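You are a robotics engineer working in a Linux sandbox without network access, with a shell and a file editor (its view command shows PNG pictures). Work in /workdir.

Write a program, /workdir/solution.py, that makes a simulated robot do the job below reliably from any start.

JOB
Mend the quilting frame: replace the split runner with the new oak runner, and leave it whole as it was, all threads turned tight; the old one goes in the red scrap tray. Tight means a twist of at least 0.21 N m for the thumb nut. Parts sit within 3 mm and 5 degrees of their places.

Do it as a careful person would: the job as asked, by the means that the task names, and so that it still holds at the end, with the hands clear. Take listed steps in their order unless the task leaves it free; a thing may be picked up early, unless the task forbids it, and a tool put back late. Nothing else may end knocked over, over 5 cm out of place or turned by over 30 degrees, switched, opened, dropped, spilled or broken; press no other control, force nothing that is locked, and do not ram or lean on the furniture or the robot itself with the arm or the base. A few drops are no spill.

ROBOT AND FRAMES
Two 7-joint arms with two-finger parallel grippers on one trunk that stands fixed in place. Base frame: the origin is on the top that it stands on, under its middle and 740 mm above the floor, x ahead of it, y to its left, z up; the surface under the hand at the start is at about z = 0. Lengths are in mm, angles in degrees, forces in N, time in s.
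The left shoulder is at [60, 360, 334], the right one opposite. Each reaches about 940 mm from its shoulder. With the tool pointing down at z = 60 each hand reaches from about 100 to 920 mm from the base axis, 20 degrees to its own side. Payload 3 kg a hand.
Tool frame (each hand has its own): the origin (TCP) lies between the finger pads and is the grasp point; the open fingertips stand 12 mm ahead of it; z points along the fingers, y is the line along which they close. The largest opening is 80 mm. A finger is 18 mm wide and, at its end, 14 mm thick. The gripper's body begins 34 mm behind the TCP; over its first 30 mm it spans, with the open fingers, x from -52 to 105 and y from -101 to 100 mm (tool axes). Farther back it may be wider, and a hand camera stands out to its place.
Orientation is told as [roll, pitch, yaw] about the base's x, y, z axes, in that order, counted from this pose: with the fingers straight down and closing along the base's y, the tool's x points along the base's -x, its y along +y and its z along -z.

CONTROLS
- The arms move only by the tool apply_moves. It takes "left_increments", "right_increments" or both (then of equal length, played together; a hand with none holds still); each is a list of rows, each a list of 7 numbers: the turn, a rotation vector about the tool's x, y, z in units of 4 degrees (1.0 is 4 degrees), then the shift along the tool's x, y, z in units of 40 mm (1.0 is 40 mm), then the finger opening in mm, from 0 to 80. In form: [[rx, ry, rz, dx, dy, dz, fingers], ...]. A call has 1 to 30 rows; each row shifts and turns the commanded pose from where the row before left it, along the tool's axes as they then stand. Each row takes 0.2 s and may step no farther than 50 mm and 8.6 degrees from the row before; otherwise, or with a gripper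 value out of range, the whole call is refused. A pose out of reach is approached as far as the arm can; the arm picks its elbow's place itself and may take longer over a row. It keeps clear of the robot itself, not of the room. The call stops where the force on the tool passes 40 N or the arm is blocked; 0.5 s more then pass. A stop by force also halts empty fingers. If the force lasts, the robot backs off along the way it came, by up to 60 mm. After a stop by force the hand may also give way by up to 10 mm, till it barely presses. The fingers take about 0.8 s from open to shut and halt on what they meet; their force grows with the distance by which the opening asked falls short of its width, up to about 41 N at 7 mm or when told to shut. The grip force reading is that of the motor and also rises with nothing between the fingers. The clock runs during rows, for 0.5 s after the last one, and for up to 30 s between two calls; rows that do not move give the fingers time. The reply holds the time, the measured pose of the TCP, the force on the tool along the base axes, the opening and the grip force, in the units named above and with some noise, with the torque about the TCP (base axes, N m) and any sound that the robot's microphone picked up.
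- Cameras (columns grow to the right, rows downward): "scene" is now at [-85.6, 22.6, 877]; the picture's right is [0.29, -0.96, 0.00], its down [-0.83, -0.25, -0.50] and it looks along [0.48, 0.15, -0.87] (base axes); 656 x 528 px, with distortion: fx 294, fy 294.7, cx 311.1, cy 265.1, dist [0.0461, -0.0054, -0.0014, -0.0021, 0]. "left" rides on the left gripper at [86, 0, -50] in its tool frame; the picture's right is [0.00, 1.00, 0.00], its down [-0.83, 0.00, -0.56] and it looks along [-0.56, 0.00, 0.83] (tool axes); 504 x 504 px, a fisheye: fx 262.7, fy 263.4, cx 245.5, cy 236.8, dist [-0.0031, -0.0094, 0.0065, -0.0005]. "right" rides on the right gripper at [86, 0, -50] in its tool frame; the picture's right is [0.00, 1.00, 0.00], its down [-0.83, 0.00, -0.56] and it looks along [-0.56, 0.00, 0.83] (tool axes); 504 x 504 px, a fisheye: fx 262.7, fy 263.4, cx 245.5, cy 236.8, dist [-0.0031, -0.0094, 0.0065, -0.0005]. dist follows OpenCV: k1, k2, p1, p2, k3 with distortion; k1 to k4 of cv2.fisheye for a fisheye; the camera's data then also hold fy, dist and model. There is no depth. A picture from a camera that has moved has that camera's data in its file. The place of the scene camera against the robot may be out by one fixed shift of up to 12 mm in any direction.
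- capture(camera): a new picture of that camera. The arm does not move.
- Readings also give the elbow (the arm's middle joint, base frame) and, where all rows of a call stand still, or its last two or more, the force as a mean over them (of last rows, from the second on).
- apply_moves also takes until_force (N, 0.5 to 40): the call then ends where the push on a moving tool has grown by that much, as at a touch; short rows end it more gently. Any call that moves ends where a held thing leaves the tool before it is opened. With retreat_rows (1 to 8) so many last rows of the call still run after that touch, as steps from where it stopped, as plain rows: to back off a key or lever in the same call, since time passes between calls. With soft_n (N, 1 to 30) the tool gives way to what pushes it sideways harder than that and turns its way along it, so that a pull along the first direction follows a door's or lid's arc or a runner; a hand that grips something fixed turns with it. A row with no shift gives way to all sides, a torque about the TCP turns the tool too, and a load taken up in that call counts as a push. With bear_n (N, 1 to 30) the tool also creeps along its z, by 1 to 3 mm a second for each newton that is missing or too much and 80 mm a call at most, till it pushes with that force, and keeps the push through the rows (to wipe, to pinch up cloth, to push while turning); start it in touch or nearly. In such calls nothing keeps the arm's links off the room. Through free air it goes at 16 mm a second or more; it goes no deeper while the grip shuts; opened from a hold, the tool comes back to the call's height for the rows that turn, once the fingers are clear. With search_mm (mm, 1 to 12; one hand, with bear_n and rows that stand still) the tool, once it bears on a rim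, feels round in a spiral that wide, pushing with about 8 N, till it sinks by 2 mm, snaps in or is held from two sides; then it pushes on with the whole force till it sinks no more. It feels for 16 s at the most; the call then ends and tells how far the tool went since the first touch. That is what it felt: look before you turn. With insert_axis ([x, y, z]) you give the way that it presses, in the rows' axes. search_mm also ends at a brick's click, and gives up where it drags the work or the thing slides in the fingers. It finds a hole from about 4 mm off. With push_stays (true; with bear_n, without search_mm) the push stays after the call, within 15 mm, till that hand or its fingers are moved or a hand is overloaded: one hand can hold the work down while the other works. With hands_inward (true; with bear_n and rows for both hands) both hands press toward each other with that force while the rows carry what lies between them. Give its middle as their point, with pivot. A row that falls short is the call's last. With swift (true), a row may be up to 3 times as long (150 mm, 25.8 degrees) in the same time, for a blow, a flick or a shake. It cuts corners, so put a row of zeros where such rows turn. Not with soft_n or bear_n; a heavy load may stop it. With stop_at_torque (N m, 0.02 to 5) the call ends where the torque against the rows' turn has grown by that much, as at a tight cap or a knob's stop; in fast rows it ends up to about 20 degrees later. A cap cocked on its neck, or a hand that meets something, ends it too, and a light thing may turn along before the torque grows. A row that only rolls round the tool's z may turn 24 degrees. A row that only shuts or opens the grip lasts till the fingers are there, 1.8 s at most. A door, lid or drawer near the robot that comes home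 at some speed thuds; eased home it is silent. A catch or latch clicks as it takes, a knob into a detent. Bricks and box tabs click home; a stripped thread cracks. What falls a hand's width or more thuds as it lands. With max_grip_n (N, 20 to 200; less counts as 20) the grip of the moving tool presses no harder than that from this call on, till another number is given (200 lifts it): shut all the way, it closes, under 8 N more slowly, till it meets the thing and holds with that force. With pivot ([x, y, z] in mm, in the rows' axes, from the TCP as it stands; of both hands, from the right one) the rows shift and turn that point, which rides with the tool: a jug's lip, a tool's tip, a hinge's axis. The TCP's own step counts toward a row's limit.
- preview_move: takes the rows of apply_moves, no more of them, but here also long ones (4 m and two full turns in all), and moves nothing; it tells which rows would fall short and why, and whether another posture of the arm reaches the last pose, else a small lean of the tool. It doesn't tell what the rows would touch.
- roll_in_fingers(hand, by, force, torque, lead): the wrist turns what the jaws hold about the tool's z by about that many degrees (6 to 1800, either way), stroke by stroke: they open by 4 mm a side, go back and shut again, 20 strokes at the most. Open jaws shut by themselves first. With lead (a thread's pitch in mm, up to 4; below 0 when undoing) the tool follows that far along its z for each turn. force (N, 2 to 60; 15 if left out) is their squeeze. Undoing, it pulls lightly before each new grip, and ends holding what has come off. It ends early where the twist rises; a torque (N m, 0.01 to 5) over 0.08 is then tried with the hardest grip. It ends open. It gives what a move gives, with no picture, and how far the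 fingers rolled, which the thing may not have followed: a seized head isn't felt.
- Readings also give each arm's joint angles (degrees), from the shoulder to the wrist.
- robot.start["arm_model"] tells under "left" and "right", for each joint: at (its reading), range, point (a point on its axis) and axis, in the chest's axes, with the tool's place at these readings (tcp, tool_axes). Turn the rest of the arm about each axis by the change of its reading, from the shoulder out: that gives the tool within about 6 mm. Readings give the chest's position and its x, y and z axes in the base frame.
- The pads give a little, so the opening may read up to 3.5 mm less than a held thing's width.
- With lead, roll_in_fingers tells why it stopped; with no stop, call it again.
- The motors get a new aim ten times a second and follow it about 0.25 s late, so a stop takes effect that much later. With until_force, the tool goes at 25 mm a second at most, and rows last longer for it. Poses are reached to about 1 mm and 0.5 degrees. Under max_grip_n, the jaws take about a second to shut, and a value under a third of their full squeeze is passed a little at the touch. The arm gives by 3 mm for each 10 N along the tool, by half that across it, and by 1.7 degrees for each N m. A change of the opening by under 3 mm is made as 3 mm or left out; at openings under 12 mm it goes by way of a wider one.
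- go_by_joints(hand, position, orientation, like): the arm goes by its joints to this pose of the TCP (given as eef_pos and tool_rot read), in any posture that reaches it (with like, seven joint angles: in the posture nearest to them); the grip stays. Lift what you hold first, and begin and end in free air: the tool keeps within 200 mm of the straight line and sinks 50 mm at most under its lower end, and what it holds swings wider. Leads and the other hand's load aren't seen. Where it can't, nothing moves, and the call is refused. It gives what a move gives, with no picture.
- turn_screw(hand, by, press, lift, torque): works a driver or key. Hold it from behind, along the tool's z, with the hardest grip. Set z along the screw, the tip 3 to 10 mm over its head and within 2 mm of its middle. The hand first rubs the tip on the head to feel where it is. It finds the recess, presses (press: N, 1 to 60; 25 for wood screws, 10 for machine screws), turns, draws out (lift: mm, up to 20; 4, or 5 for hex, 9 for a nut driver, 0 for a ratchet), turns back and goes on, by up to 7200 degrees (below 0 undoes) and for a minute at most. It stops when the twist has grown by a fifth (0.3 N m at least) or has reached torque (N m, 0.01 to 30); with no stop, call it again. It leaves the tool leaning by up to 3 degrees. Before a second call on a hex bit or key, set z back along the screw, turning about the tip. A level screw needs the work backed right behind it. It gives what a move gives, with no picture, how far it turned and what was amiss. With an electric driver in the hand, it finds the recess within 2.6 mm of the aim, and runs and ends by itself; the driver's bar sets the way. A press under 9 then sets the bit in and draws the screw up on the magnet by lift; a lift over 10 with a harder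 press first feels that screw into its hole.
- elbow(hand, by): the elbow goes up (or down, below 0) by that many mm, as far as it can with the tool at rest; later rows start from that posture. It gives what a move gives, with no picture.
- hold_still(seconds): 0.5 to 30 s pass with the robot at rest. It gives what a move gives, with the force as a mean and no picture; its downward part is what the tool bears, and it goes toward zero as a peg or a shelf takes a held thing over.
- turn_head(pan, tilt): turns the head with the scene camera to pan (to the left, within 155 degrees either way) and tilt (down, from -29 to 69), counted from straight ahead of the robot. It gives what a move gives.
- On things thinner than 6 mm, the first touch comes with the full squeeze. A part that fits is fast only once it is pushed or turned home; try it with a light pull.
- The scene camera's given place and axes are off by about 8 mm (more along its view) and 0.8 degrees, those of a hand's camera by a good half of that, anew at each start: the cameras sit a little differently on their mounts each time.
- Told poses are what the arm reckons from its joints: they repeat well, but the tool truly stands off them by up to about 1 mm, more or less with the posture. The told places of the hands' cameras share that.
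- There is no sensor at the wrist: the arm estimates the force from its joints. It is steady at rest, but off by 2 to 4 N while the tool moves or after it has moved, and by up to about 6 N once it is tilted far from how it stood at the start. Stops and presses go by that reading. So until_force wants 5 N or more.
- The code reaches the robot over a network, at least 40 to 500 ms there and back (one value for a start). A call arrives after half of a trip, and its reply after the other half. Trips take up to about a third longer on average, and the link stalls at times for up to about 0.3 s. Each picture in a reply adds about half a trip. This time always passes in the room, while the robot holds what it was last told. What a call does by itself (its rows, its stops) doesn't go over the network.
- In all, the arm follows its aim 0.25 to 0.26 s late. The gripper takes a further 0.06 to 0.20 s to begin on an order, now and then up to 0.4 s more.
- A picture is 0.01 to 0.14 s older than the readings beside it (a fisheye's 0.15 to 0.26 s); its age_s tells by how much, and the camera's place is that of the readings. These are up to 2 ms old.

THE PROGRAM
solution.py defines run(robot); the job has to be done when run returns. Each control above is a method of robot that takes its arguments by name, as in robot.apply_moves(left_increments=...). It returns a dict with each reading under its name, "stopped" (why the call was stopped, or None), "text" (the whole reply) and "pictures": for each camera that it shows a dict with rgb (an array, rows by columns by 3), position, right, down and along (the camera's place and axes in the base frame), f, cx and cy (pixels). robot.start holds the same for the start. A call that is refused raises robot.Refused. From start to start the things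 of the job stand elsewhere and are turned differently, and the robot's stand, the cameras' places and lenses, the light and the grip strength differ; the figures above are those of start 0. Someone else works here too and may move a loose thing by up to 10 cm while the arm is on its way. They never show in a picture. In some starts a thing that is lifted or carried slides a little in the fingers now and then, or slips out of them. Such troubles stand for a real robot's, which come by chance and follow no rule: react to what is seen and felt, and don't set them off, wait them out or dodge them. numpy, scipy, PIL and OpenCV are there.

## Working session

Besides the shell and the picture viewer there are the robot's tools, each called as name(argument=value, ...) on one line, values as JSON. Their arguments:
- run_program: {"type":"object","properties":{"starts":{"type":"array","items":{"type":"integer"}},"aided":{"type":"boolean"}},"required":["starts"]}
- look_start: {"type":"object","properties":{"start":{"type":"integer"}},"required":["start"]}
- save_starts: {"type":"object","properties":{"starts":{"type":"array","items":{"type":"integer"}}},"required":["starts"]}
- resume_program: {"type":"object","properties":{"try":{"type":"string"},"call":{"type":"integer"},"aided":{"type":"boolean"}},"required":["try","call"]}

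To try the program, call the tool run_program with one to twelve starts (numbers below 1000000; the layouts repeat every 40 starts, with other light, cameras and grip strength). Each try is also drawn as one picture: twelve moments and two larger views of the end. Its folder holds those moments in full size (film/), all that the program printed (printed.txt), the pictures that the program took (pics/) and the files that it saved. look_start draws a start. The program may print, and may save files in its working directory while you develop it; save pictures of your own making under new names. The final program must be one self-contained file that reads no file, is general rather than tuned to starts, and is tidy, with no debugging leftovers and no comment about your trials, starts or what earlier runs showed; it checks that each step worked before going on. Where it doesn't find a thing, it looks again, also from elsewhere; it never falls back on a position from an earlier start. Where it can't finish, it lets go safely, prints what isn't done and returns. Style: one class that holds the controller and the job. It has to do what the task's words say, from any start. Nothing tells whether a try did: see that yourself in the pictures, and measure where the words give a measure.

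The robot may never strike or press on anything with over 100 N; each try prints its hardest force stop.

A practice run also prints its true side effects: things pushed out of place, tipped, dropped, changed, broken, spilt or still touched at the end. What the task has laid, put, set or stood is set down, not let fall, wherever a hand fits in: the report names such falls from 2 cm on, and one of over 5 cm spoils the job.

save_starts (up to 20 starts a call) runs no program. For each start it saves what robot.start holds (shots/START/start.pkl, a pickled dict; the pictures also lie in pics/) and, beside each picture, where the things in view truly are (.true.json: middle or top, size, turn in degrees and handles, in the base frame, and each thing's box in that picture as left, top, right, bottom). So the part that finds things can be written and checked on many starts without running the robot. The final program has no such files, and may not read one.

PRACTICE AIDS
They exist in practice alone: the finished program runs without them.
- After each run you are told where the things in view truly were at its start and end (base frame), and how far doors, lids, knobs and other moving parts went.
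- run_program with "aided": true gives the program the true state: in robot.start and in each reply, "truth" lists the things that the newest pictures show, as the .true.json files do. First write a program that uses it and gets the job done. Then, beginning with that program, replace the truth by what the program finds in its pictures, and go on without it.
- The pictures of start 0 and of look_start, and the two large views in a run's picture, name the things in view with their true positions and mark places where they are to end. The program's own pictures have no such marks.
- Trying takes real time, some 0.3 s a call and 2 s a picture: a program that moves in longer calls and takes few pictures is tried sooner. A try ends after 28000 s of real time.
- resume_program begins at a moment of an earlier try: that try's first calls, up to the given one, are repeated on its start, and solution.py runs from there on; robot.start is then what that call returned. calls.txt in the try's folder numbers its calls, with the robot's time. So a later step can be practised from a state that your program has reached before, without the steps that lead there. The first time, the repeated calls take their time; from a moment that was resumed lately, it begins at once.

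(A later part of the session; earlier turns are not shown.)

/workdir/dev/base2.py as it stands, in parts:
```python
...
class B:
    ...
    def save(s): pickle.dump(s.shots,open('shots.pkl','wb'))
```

run_program(starts=[218,223,224,225,226,227,228,229,230,231,232,233])

```text
start 218: the program ran to its end; ended at 1792 s after 1002 calls; force stops 0; side effects: none; picture: runs/032_start218/film.png
truly, at the start (base frame, mm): frame stand middle [407.0, 375.0, 48.0], turned -49.0 degrees; oak runner middle [466.0, 426.0, 59.0], turned -49.0 degrees; oak runner middle [356.0, -43.0, 9.0], turned -12.0 degrees; frame stretcher middle [325.0, 470.0, 75.0], turned 41.0 degrees; frame stretcher middle [489.0, 281.0, 75.0], turned 41.0 degrees; thumb nut middle [266.0, 418.0, 90.0], turned -49.0 degrees; thumb nut middle [384.0, 521.0, 90.0], turned -49.0 degrees; thumb nut middle [430.0, 230.0, 90.0], turned -49.0 degrees; thumb nut middle [548.0, 332.0, 90.0], turned -49.0 degrees; split runner middle [348.0, 324.0, 59.0], turned -49.0 degrees; scrap tray top [373.0, -167.0, 4.0], turned -91.0 degrees; quilting frame leaflet middle [673.0, -99.0, 133.0], turned -93.0 degrees; red scrap tray middle [373.0, -167.0, 11.0], turned -91.0 degrees; red doll quilt middle [474.0, 724.0, 19.0], its own corners [[468.0, 718.0, 3.0], [554.0, 779.0, 14.0], [522.0, 641.0, 30.0], [394.0, 636.0, 3.0]], 34% lying open
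truly, at the end (base frame, mm): frame stand middle [409.0, 375.0, 48.0], turned -50.0 degrees; oak runner middle [468.0, 425.0, 59.0], turned -50.0 degrees; oak runner middle [349.0, 324.0, 59.0], turned 130.0 degrees; frame stretcher middle [328.0, 470.0, 75.0], turned -140.0 degrees; frame stretcher middle [489.0, 279.0, 75.0], turned 40.0 degrees; thumb nut middle [268.0, 420.0, 90.0], turned -153.0 degrees; thumb nut middle [387.0, 520.0, 90.0], turned -74.0 degrees; thumb nut middle [430.0, 229.0, 90.0], turned -148.0 degrees; thumb nut middle [549.0, 330.0, 90.0], turned -143.0 degrees; split runner middle [372.0, -166.0, 13.0], turned 179.0 degrees; scrap tray top [373.0, -167.0, 4.0], turned -91.0 degrees
Setback: stretcher 1 slipped out of the fingers.
Setback: stretcher 2 slipped out of the fingers.
thumb nut 1 holds 0.29 N m
thumb nut 2 holds 0.29 N m
thumb nut 3 holds 0.29 N m
thumb nut 4 holds 0.32 N m
The frame is mended.

start 223: the program ran to its end; ended at 1495 s after 949 calls; force stops 0; side effects: none; picture: runs/032_start223/film.png
truly, at the start (base frame, mm): frame stand middle [313.0, -146.0, 48.0], turned 46.0 degrees; oak runner middle [256.0, -92.0, 59.0], turned 46.0 degrees; oak runner middle [585.0, 29.0, 9.0], turned 106.0 degrees; frame stretcher middle [226.0, -237.0, 75.0], turned 136.0 degrees; frame stretcher middle [399.0, -56.0, 75.0], turned 136.0 degrees; thumb nut middle [282.0, -291.0, 90.0], turned 46.0 degrees; thumb nut middle [170.0, -183.0, 90.0], turned 46.0 degrees; thumb nut middle [455.0, -110.0, 90.0], turned 46.0 degrees; thumb nut middle [343.0, -2.0, 90.0], turned 46.0 degrees; split runner middle [369.0, -200.0, 59.0], turned 46.0 degrees; scrap tray top [712.0, 21.0, 4.0], turned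 -2.0 degrees; red scrap tray middle [712.0, 21.0, 11.0], turned -2.0 degrees; quilting frame leaflet middle [661.0, 320.0, 133.0], turned 1.0 degrees
truly, at the end (base frame, mm): frame stand middle [310.0, -144.0, 48.0], turned 45.0 degrees; oak runner middle [255.0, -89.0, 59.0], turned 45.0 degrees; oak runner middle [365.0, -200.0, 59.0], turned 45.0 degrees; frame stretcher middle [222.0, -232.0, 75.0], turned 135.0 degrees; frame stretcher middle [398.0, -55.0, 75.0], turned 135.0 degrees; thumb nut middle [277.0, -287.0, 90.0], turned 96.0 degrees; thumb nut middle [167.0, -177.0, 90.0], turned 12.0 degrees; thumb nut middle [454.0, -111.0, 90.0], turned -126.0 degrees; thumb nut middle [343.0, 0.0, 90.0], turned -167.0 degrees; split runner middle [711.0, 20.0, 13.0], turned 88.0 degrees; scrap tray top [712.0, 21.0, 4.0], turned -2.0 degrees
thumb nut 1 holds 0.34 N m
thumb nut 2 holds 0.32 N m
thumb nut 3 holds 0.27 N m
thumb nut 4 holds 0.29 N m
The frame is mended.

start 224: the program ran to its end; ended at 1600 s after 833 calls; force stops 0; side effects: none; picture: runs/032_start224/film.png
truly, at the start (base frame, mm): frame stand middle [296.0, 45.0, 48.0], turned 16.0 degrees; oak runner middle [274.0, 120.0, 59.0], turned 16.0 degrees; oak runner middle [601.0, 17.0, 9.0], turned 91.0 degrees; frame stretcher middle [176.0, 10.0, 75.0], turned 106.0 degrees; frame stretcher middle [416.0, 81.0, 75.0], turned 106.0 degrees; thumb nut middle [198.0, -65.0, 90.0], turned 16.0 degrees; thumb nut middle [154.0, 85.0, 90.0], turned 16.0 degrees; thumb nut middle [438.0, 6.0, 90.0], turned 16.0 degrees; thumb nut middle [394.0, 155.0, 90.0], turned 16.0 degrees; split runner middle [318.0, -30.0, 59.0], turned 16.0 degrees; scrap tray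 top [702.0, 29.0, 4.0], turned 5.0 degrees; quilting frame leaflet middle [672.0, 328.0, 133.0], turned 3.0 degrees; red scrap tray middle [702.0, 29.0, 11.0], turned 5.0 degrees
truly, at the end (base frame, mm): frame stand middle [297.0, 43.0, 48.0], turned 16.0 degrees; oak runner middle [275.0, 118.0, 59.0], turned 16.0 degrees; oak runner middle [319.0, -32.0, 59.0], turned -164.0 degrees; frame stretcher middle [177.0, 8.0, 75.0], turned 106.0 degrees; frame stretcher middle [416.0, 78.0, 75.0], turned 106.0 degrees; thumb nut middle [199.0, -67.0, 90.0], turned 45.0 degrees; thumb nut middle [155.0, 82.0, 90.0], turned -26.0 degrees; thumb nut middle [438.0, 3.0, 90.0], turned 165.0 degrees; thumb nut middle [394.0, 153.0, 90.0], turned 16.0 degrees; split runner middle [701.0, 29.0, 13.0], turned 95.0 degrees; scrap tray top [702.0, 29.0, 4.0], turned 5.0 degrees
Setback: thumb nut 2 slipped out of the fingers.
Setback: thumb nut 2 slipped out of the fingers.
thumb nut 1 holds 0.31 N m
thumb nut 2 holds 0.36 N m
thumb nut 3 holds 0.29 N m
thumb nut 4 holds 0.30 N m
The frame is mended.

start 225: the program ran to its end; ended at 1882 s after 1112 calls; force stops 0; side effects: none; picture: runs/032_start225/film.png
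truly, at the start (base frame, mm): frame stand middle [256.0, 129.0, 48.0], turned 17.0 degrees; oak runner middle [233.0, 204.0, 59.0], turned 17.0 degrees; oak runner middle [410.0, 346.0, 9.0], turned 130.0 degrees; frame stretcher middle [136.0, 93.0, 75.0], turned 107.0 degrees; frame stretcher middle [375.0, 166.0, 75.0], turned 107.0 degrees; thumb nut middle [159.0, 18.0, 90.0], turned 17.0 degrees; thumb nut middle [113.0, 167.0, 90.0], turned 17.0 degrees; thumb nut middle [398.0, 91.0, 90.0], turned 17.0 degrees; thumb nut middle [352.0, 241.0, 90.0], turned 17.0 degrees; split runner middle [279.0, 55.0, 59.0], turned 17.0 degrees; scrap tray top [476.0, 431.0, 4.0], turned 47.0 degrees; red scrap tray middle [476.0, 431.0, 11.0], turned 47.0 degrees; quilting frame leaflet middle [247.0, 634.0, 133.0], turned 42.0 degrees; blue doll quilt middle [594.0, 732.0, 22.0], its own corners [[656.0, 669.0, 3.0], [528.0, 707.0, 3.0], [523.0, 829.0, 9.0], [590.0, 719.0, 72.0]], 27% lying open
truly, at the end (base frame, mm): frame stand middle [255.0, 128.0, 48.0], turned 16.0 degrees; oak runner middle [233.0, 203.0, 59.0], turned 16.0 degrees; oak runner middle [277.0, 53.0, 59.0], turned 16.0 degrees; frame stretcher middle [135.0, 93.0, 75.0], turned 106.0 degrees; frame stretcher middle [375.0, 163.0, 75.0], turned 106.0 degrees; thumb nut middle [156.0, 19.0, 90.0], turned 24.0 degrees; thumb nut middle [113.0, 169.0, 90.0], turned 131.0 degrees; thumb nut middle [397.0, 88.0, 90.0], turned 160.0 degrees; thumb nut middle [353.0, 238.0, 90.0], turned 12.0 degrees; split runner middle [477.0, 431.0, 13.0], turned 137.0 degrees; scrap tray top [476.0, 431.0, 4.0], turned 47.0 degrees
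Setback: thumb nut 1 slipped out of the fingers.
thumb nut 1 holds 0.31 N m
thumb nut 2 holds 0.31 N m
thumb nut 3 holds 0.31 N m
thumb nut 4 holds 0.25 N m
The frame is mended.

start 226: the program ran to its end; ended at 1399 s after 771 calls; force stops 0; side effects: none; picture: runs/032_start226/film.png
truly, at the start (base frame, mm): frame stand middle [335.0, -38.0, 48.0], turned 29.0 degrees; oak runner middle [297.0, 31.0, 59.0], turned 29.0 degrees; oak runner middle [573.0, 23.0, 9.0], turned 93.0 degrees; frame stretcher middle [226.0, -98.0, 75.0], turned 119.0 degrees; frame stretcher middle [445.0, 23.0, 75.0], turned 119.0 degrees; thumb nut middle [263.0, -166.0, 90.0], turned 29.0 degrees; thumb nut middle [188.0, -29.0, 90.0], turned 29.0 degrees; thumb nut middle [482.0, -46.0, 90.0], turned 29.0 degrees; thumb nut middle [407.0, 91.0, 90.0], turned 29.0 degrees; split runner middle [373.0, -106.0, 59.0], turned 29.0 degrees; scrap tray top [699.0, 20.0, 4.0], turned 6.0 degrees; quilting frame leaflet middle [675.0, 319.0, 133.0], turned 0.0 degrees; red scrap tray middle [699.0, 20.0, 11.0], turned 6.0 degrees
truly, at the end (base frame, mm): frame stand middle [336.0, -36.0, 48.0], turned 28.0 degrees; oak runner middle [299.0, 32.0, 59.0], turned 28.0 degrees; oak runner middle [372.0, -104.0, 59.0], turned 28.0 degrees; frame stretcher middle [226.0, -95.0, 75.0], turned 118.0 degrees; frame stretcher middle [446.0, 23.0, 75.0], turned 118.0 degrees; thumb nut middle [262.0, -164.0, 90.0], turned 29.0 degrees; thumb nut middle [189.0, -26.0, 90.0], turned 165.0 degrees; thumb nut middle [483.0, -46.0, 90.0], turned -124.0 degrees; thumb nut middle [409.0, 91.0, 90.0], turned 77.0 degrees; split runner middle [698.0, 20.0, 13.0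], turned -84.0 degrees; scrap tray top [699.0, 20.0, 4.0], turned 6.0 degrees
thumb nut 1 holds 0.32 N m
thumb nut 2 holds 0.29 N m
thumb nut 3 holds 0.35 N m
thumb nut 4 holds 0.41 N m
The frame is mended.

start 227: the program ran to its end; ended at 1660 s after 947 calls; force stops 0; side effects: none; picture: runs/032_start227/film.png
truly, at the start (base frame, mm): frame stand middle [218.0, 165.0, 48.0], turned 23.0 degrees; oak runner middle [188.0, 237.0, 59.0], turned 23.0 degrees; oak runner middle [325.0, 419.0, 9.0], turned 128.0 degrees; frame stretcher middle [103.0, 117.0, 75.0], turned 113.0 degrees; frame stretcher middle [333.0, 214.0, 75.0], turned 113.0 degrees; thumb nut middle [133.0, 45.0, 90.0], turned 23.0 degrees; thumb nut middle [72.0, 189.0, 90.0], turned 23.0 degrees; thumb nut middle [363.0, 142.0, 90.0], turned 23.0 degrees; thumb nut middle [303.0, 286.0, 90.0], turned 23.0 degrees; split runner middle [248.0, 94.0, 59.0], turned 23.0 degrees; scrap tray top [408.0, 522.0, 4.0], turned 32.0 degrees; red scrap tray middle [408.0, 522.0, 11.0], turned 32.0 degrees; quilting frame leaflet middle [156.0, 699.0, 133.0], turned 45.0 degrees
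truly, at the end (base frame, mm): frame stand middle [218.0, 164.0, 48.0], turned 23.0 degrees; oak runner middle [188.0, 236.0, 59.0], turned 23.0 degrees; oak runner middle [249.0, 92.0, 59.0], turned 23.0 degrees; frame stretcher middle [103.0, 116.0, 75.0], turned 113.0 degrees; frame stretcher middle [333.0, 213.0, 75.0], turned 113.0 degrees; thumb nut middle [133.0, 44.0, 90.0], turned 117.0 degrees; thumb nut middle [73.0, 188.0, 90.0], turned 80.0 degrees; thumb nut middle [364.0, 140.0, 90.0], turned 161.0 degrees; thumb nut middle [304.0, 284.0, 90.0], turned 72.0 degrees; split runner middle [409.0, 523.0, 13.0], turned 122.0 degrees; scrap tray top [408.0, 522.0, 4.0], turned 32.0 degrees
thumb nut 1 holds 0.35 N m
thumb nut 2 holds 0.31 N m
thumb nut 3 holds 0.32 N m
thumb nut 4 holds 0.29 N m
The frame is mended.

start 228: the program ran to its end; ended at 1369 s after 784 calls; force stops 0; side effects: none; picture: runs/032_start228/film.png
truly, at the start (base frame, mm): frame stand middle [248.0, -24.0, 48.0], turned 67.0 degrees; oak runner middle [176.0, 7.0, 59.0], turned 67.0 degrees; oak runner middle [550.0, 25.0, 9.0], turned 95.0 degrees; frame stretcher middle [198.0, -139.0, 75.0], turned 157.0 degrees; frame stretcher middle [297.0, 91.0, 75.0], turned 157.0 degrees; thumb nut middle [270.0, -170.0, 90.0], turned 67.0 degrees; thumb nut middle [127.0, -108.0, 90.0], turned 67.0 degrees; thumb nut middle [369.0, 60.0, 90.0], turned 67.0 degrees; thumb nut middle [225.0, 122.0, 90.0], turned 67.0 degrees; split runner middle [319.0, -55.0, 59.0], turned 67.0 degrees; scrap tray top [650.0, 20.0, 4.0], turned 0.0 degrees; quilting frame leaflet middle [629.0, 324.0, 133.0], turned -5.0 degrees; red scrap tray middle [650.0,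 20.0, 11.0], turned 0.0 degrees
truly, at the end (base frame, mm): frame stand middle [247.0, -23.0, 48.0], turned 65.0 degrees; oak runner middle [176.0, 9.0, 59.0], turned 65.0 degrees; oak runner middle [319.0, -55.0, 59.0], turned 65.0 degrees; frame stretcher middle [196.0, -137.0, 75.0], turned 156.0 degrees; frame stretcher middle [300.0, 90.0, 75.0], turned 156.0 degrees; thumb nut middle [266.0, -169.0, 90.0], turned 50.0 degrees; thumb nut middle [124.0, -104.0, 90.0], turned 164.0 degrees; thumb nut middle [370.0, 58.0, 90.0], turned 31.0 degrees; thumb nut middle [228.0, 123.0, 90.0], turned -172.0 degrees; split runner middle [649.0, 19.0, 13.0], turned 90.0 degrees; scrap tray top [650.0, 20.0, 4.0], turned 0.0 degrees
thumb nut 1 holds 0.31 N m
thumb nut 2 holds 0.32 N m
thumb nut 3 holds 0.35 N m
thumb nut 4 holds 0.37 N m
The frame is mended.

start 229: the program ran to its end; ended at 1285 s after 755 calls; force stops 0; side effects: none; picture: runs/032_start229/film.png
truly, at the start (base frame, mm): frame stand middle [354.0, -30.0, 48.0], turned -19.0 degrees; oak runner middle [379.0, 44.0, 59.0], turned -19.0 degrees; oak runner middle [588.0, -7.0, 9.0], turned 89.0 degrees; frame stretcher middle [236.0, 10.0, 75.0], turned 71.0 degrees; frame stretcher middle [473.0, -70.0, 75.0], turned 71.0 degrees; thumb nut middle [211.0, -64.0, 90.0], turned -19.0 degrees; thumb nut middle [261.0, 84.0, 90.0], turned -19.0 degrees; thumb nut middle [448.0, -143.0, 90.0], turned -19.0 degrees; thumb nut middle [498.0, 4.0, 90.0], turned -19.0 degrees; split runner middle [329.0, -104.0, 59.0], turned -19.0 degrees; scrap tray top [688.0, 28.0, 4.0], turned -5.0 degrees; quilting frame leaflet middle [662.0, 340.0, 133.0], turned 1.0 degrees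; red scrap tray middle [688.0, 28.0, 11.0], turned -5.0 degrees
truly, at the end (base frame, mm): frame stand middle [354.0, -28.0, 48.0], turned -19.0 degrees; oak runner middle [380.0, 45.0, 59.0], turned -19.0 degrees; oak runner middle [329.0, -102.0, 59.0], turned -19.0 degrees; frame stretcher middle [237.0, 13.0, 75.0], turned 71.0 degrees; frame stretcher middle [473.0, -69.0, 75.0], turned 71.0 degrees; thumb nut middle [211.0, -61.0, 90.0], turned 138.0 degrees; thumb nut middle [261.0, 86.0, 90.0], turned -10.0 degrees; thumb nut middle [447.0, -143.0, 90.0], turned -135.0 degrees; thumb nut middle [498.0, 5.0, 90.0], turned -58.0 degrees; split runner middle [688.0, 29.0, 13.0], turned 85.0 degrees; scrap tray top [688.0, 28.0, 4.0], turned -5.0 degrees
thumb nut 1 holds 0.30 N m
thumb nut 2 holds 0.44 N m
thumb nut 3 holds 0.47 N m
thumb nut 4 holds 0.33 N m
The frame is mended.

start 230: the program ran to its end; ended at 1554 s after 825 calls; force stops 0; side effects: none; picture: runs/032_start230/film.png
truly, at the start (base frame, mm): frame stand middle [310.0, -10.0, 48.0], turned 40.0 degrees; oak runner middle [260.0, 50.0, 59.0], turned 40.0 degrees; oak runner middle [600.0, 1.0, 9.0], turned 90.0 degrees; frame stretcher middle [214.0, -90.0, 75.0], turned 130.0 degrees; frame stretcher middle [406.0, 71.0, 75.0], turned 130.0 degrees; thumb nut middle [264.0, -150.0, 90.0], turned 40.0 degrees; thumb nut middle [164.0, -30.0, 90.0], turned 40.0 degrees; thumb nut middle [456.0, 11.0, 90.0], turned 40.0 degrees; thumb nut middle [356.0, 130.0, 90.0], turned 40.0 degrees; split runner middle [360.0, -69.0, 59.0], turned 40.0 degrees; scrap tray top [713.0, 22.0, 4.0], turned -6.0 degrees; quilting frame leaflet middle [668.0, 328.0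, 133.0], turned -4.0 degrees; red scrap tray middle [713.0, 22.0, 11.0], turned -6.0 degrees
truly, at the end (base frame, mm): frame stand middle [310.0, -8.0, 48.0], turned 39.0 degrees; oak runner middle [260.0, 52.0, 59.0], turned 39.0 degrees; oak runner middle [359.0, -68.0, 59.0], turned 40.0 degrees; frame stretcher middle [213.0, -87.0, 75.0], turned 129.0 degrees; frame stretcher middle [406.0, 72.0, 75.0], turned 130.0 degrees; thumb nut middle [263.0, -148.0, 90.0], turned 70.0 degrees; thumb nut middle [163.0, -27.0, 90.0], turned 133.0 degrees; thumb nut middle [456.0, 11.0, 90.0], turned -142.0 degrees; thumb nut middle [356.0, 132.0, 90.0], turned 143.0 degrees; split runner middle [713.0, 22.0, 13.0], turned 83.0 degrees; scrap tray top [713.0, 22.0, 4.0], turned -6.0 degrees
thumb nut 1 holds 0.41 N m
thumb nut 2 holds 0.39 N m
thumb nut 3 holds 0.40 N m
thumb nut 4 holds 0.32 N m
The frame is mended.

start 231: the program ran to its end; ended at 1341 s after 809 calls; force stops 2, the hardest at 40 N; side effects: none; picture: runs/032_start231/film.png
truly, at the start (base frame, mm): frame stand middle [283.0, -95.0, 48.0], turned 41.0 degrees; oak runner middle [232.0, -37.0, 59.0], turned 41.0 degrees; oak runner middle [580.0, 2.0, 9.0], turned 88.0 degrees; frame stretcher middle [189.0, -178.0, 75.0], turned 131.0 degrees; frame stretcher middle [377.0, -13.0, 75.0], turned 131.0 degrees; thumb nut middle [241.0, -236.0, 90.0], turned 41.0 degrees; thumb nut middle [138.0, -119.0, 90.0], turned 41.0 degrees; thumb nut middle [429.0, -72.0, 90.0], turned 41.0 degrees; thumb nut middle [326.0, 46.0, 90.0], turned 41.0 degrees; split runner middle [335.0, -154.0, 59.0], turned 41.0 degrees; scrap tray top [697.0, 28.0, 4.0], turned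 6.0 degrees; red scrap tray middle [697.0, 28.0, 11.0], turned 6.0 degrees; quilting frame leaflet middle [688.0, 338.0, 133.0], turned 1.0 degrees
truly, at the end (base frame, mm): frame stand middle [285.0, -91.0, 48.0], turned 41.0 degrees; oak runner middle [234.0, -32.0, 59.0], turned 41.0 degrees; oak runner middle [335.0, -151.0, 59.0], turned 41.0 degrees; frame stretcher middle [190.0, -173.0, 75.0], turned 131.0 degrees; frame stretcher middle [380.0, -10.0, 75.0], turned 131.0 degrees; thumb nut middle [241.0, -232.0, 90.0], turned 82.0 degrees; thumb nut middle [139.0, -114.0, 90.0], turned 67.0 degrees; thumb nut middle [430.0, -69.0, 90.0], turned -180.0 degrees; thumb nut middle [329.0, 49.0, 90.0], turned -137.0 degrees; split runner middle [695.0, 27.0, 13.0], turned 96.0 degrees; scrap tray top [697.0, 28.0, 4.0], turned 6.0 degrees
thumb nut 1 holds 0.44 N m
thumb nut 2 holds 0.47 N m
thumb nut 3 holds 0.31 N m
Setback: thumb nut 4 slipped out of the fingers.
thumb nut 4 holds 0.39 N m
The frame is mended.

start 232: the program ran to its end; ended at 1412 s after 844 calls; force stops 0; side effects: none; picture: runs/032_start232/film.png
truly, at the start (base frame, mm): frame stand middle [344.0, 8.0, 48.0], turned 37.0 degrees; oak runner middle [297.0, 70.0, 59.0], turned 37.0 degrees; oak runner middle [572.0, 8.0, 9.0], turned 84.0 degrees; frame stretcher middle [244.0, -67.0, 75.0], turned 127.0 degrees; frame stretcher middle [443.0, 83.0, 75.0], turned 127.0 degrees; thumb nut middle [291.0, -129.0, 90.0], turned 37.0 degrees; thumb nut middle [197.0, -5.0, 90.0], turned 37.0 degrees; thumb nut middle [490.0, 21.0, 90.0], turned 37.0 degrees; thumb nut middle [397.0, 146.0, 90.0], turned 37.0 degrees; split runner middle [390.0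, -54.0, 59.0], turned 37.0 degrees; scrap tray top [721.0, 17.0, 4.0], turned 5.0 degrees; quilting frame leaflet middle [648.0, 326.0, 133.0], turned 4.0 degrees; red scrap tray middle [721.0, 17.0, 11.0], turned 5.0 degrees
truly, at the end (base frame, mm): frame stand middle [341.0, 7.0, 48.0], turned 36.0 degrees; oak runner middle [295.0, 69.0, 59.0], turned 36.0 degrees; oak runner middle [387.0, -57.0, 59.0], turned 36.0 degrees; frame stretcher middle [239.0, -67.0, 75.0], turned 126.0 degrees; frame stretcher middle [441.0, 81.0, 75.0], turned 126.0 degrees; thumb nut middle [286.0, -130.0, 90.0], turned 155.0 degrees; thumb nut middle [194.0, -5.0, 90.0], turned 2.0 degrees; thumb nut middle [488.0, 18.0, 90.0], turned 36.0 degrees; thumb nut middle [395.0, 144.0, 90.0], turned 103.0 degrees; split runner middle [721.0, 17.0, 13.0], turned 96.0 degrees; scrap tray top [721.0, 17.0, 4.0], turned 5.0 degrees
thumb nut 1 holds 0.46 N m
thumb nut 2 holds 0.33 N m
thumb nut 3 holds 0.27 N m
thumb nut 4 holds 0.31 N m
The frame is mended.

start 233: the program ran to its end; ended at 1216 s after 741 calls; force stops 0; side effects: none; picture: runs/032_start233/film.png
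truly, at the start (base frame, mm): frame stand middle [298.0, -98.0, 48.0], turned -30.0 degrees; oak runner middle [337.0, -30.0, 59.0], turned -30.0 degrees; oak runner middle [604.0, 13.0, 9.0], turned 88.0 degrees; frame stretcher middle [189.0, -35.0, 75.0], turned 60.0 degrees; frame stretcher middle [406.0, -160.0, 75.0], turned 60.0 degrees; thumb nut middle [150.0, -103.0, 90.0], turned -30.0 degrees; thumb nut middle [228.0, 33.0, 90.0], turned -30.0 degrees; thumb nut middle [367.0, -228.0, 90.0], turned -30.0 degrees; thumb nut middle [445.0, -93.0, 90.0], turned -30.0 degrees; split runner middle [259.0, -165.0, 59.0], turned -30.0 degrees; scrap tray top [704.0, 20.0, 4.0], turned 7.0 degrees; quilting frame leaflet middle [673.0, 331.0, 133.0], turned 2.0 degrees; red scrap tray middle [704.0, 20.0, 11.0], turned 7.0 degrees
truly, at the end (base frame, mm): frame stand middle [298.0, -97.0, 48.0], turned -30.0 degrees; oak runner middle [337.0, -30.0, 59.0], turned -30.0 degrees; oak runner middle [260.0, -165.0, 59.0], turned -30.0 degrees; frame stretcher middle [190.0, -35.0, 75.0], turned 60.0 degrees; frame stretcher middle [407.0, -159.0, 75.0], turned 60.0 degrees; thumb nut middle [151.0, -102.0, 90.0], turned -60.0 degrees; thumb nut middle [229.0, 33.0, 90.0], turned -90.0 degrees; thumb nut middle [367.0, -227.0, 90.0], turned 125.0 degrees; thumb nut middle [446.0, -92.0, 90.0], turned 42.0 degrees; split runner middle [702.0, 19.0, 13.0], turned -84.0 degrees; scrap tray top [704.0, 20.0, 4.0], turned 7.0 degrees
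thumb nut 1 holds 0.31 N m
thumb nut 2 holds 0.30 N m
thumb nut 3 holds 0.31 N m
thumb nut 4 holds 0.32 N m
The frame is mended.
```

```bash
cd /workdir; cmp solution.py runs/032_start233/solution.py && echo identical_to_tested; grep -n -i "debug\|pickle\|open(\|truth\|imwrite\|trial" solution.py; grep -c '^class ' solution.py; cd runs; cat 032_start*/printed.txt | grep -o 'holds [0-9.]*' | sort | sed -n '1p;$p'; grep -c slipped 032_start*/printed.txt | grep -v ':0'; python -c "
from PIL import Image, ImageDraw
import glob
m=Image.new('RGB',(4*400,3*400))
for k,s in enumerate([218]+list(range(223,234))):
    f=sorted(glob.glob('032_start%d/film/*.png'%s))
    im=Image.open(f[-1]).convert('RGB'); w,h=im.size
    im=im.crop((int(w*.25),int(h*.1),int(w*.75),int(h*.1+w*.5))).resize((400,400),Image.LANCZOS)
    ImageDraw.Draw(im).text((4,4),str(s),fill=(255,255,0))
    m.paste(im,(k%4*400,k//4*400))
m.save('/workdir/dev/ends032.png')"
```

```text
identical_to_tested
1
holds 0.25
holds 0.47
032_start218/printed.txt:2
032_start224/printed.txt:2
032_start225/printed.txt:1
032_start231/printed.txt:1
```

View /workdir/dev/ends032.png

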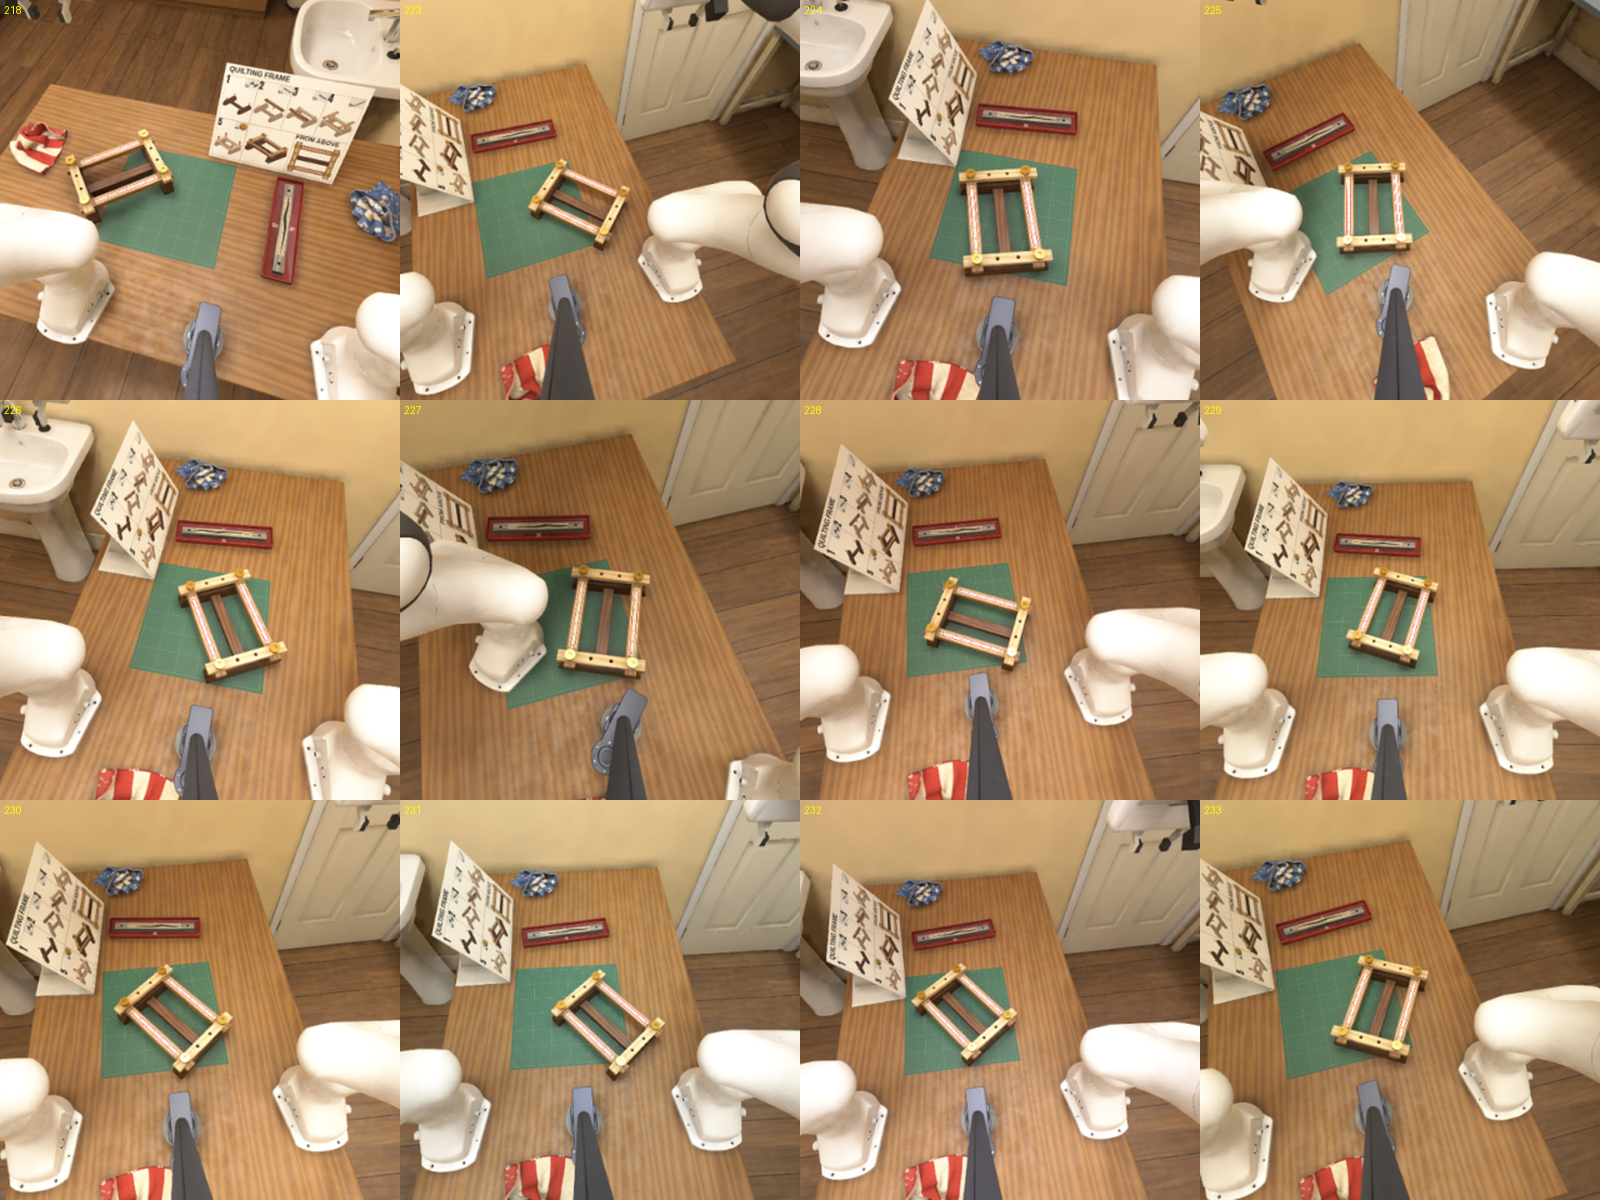

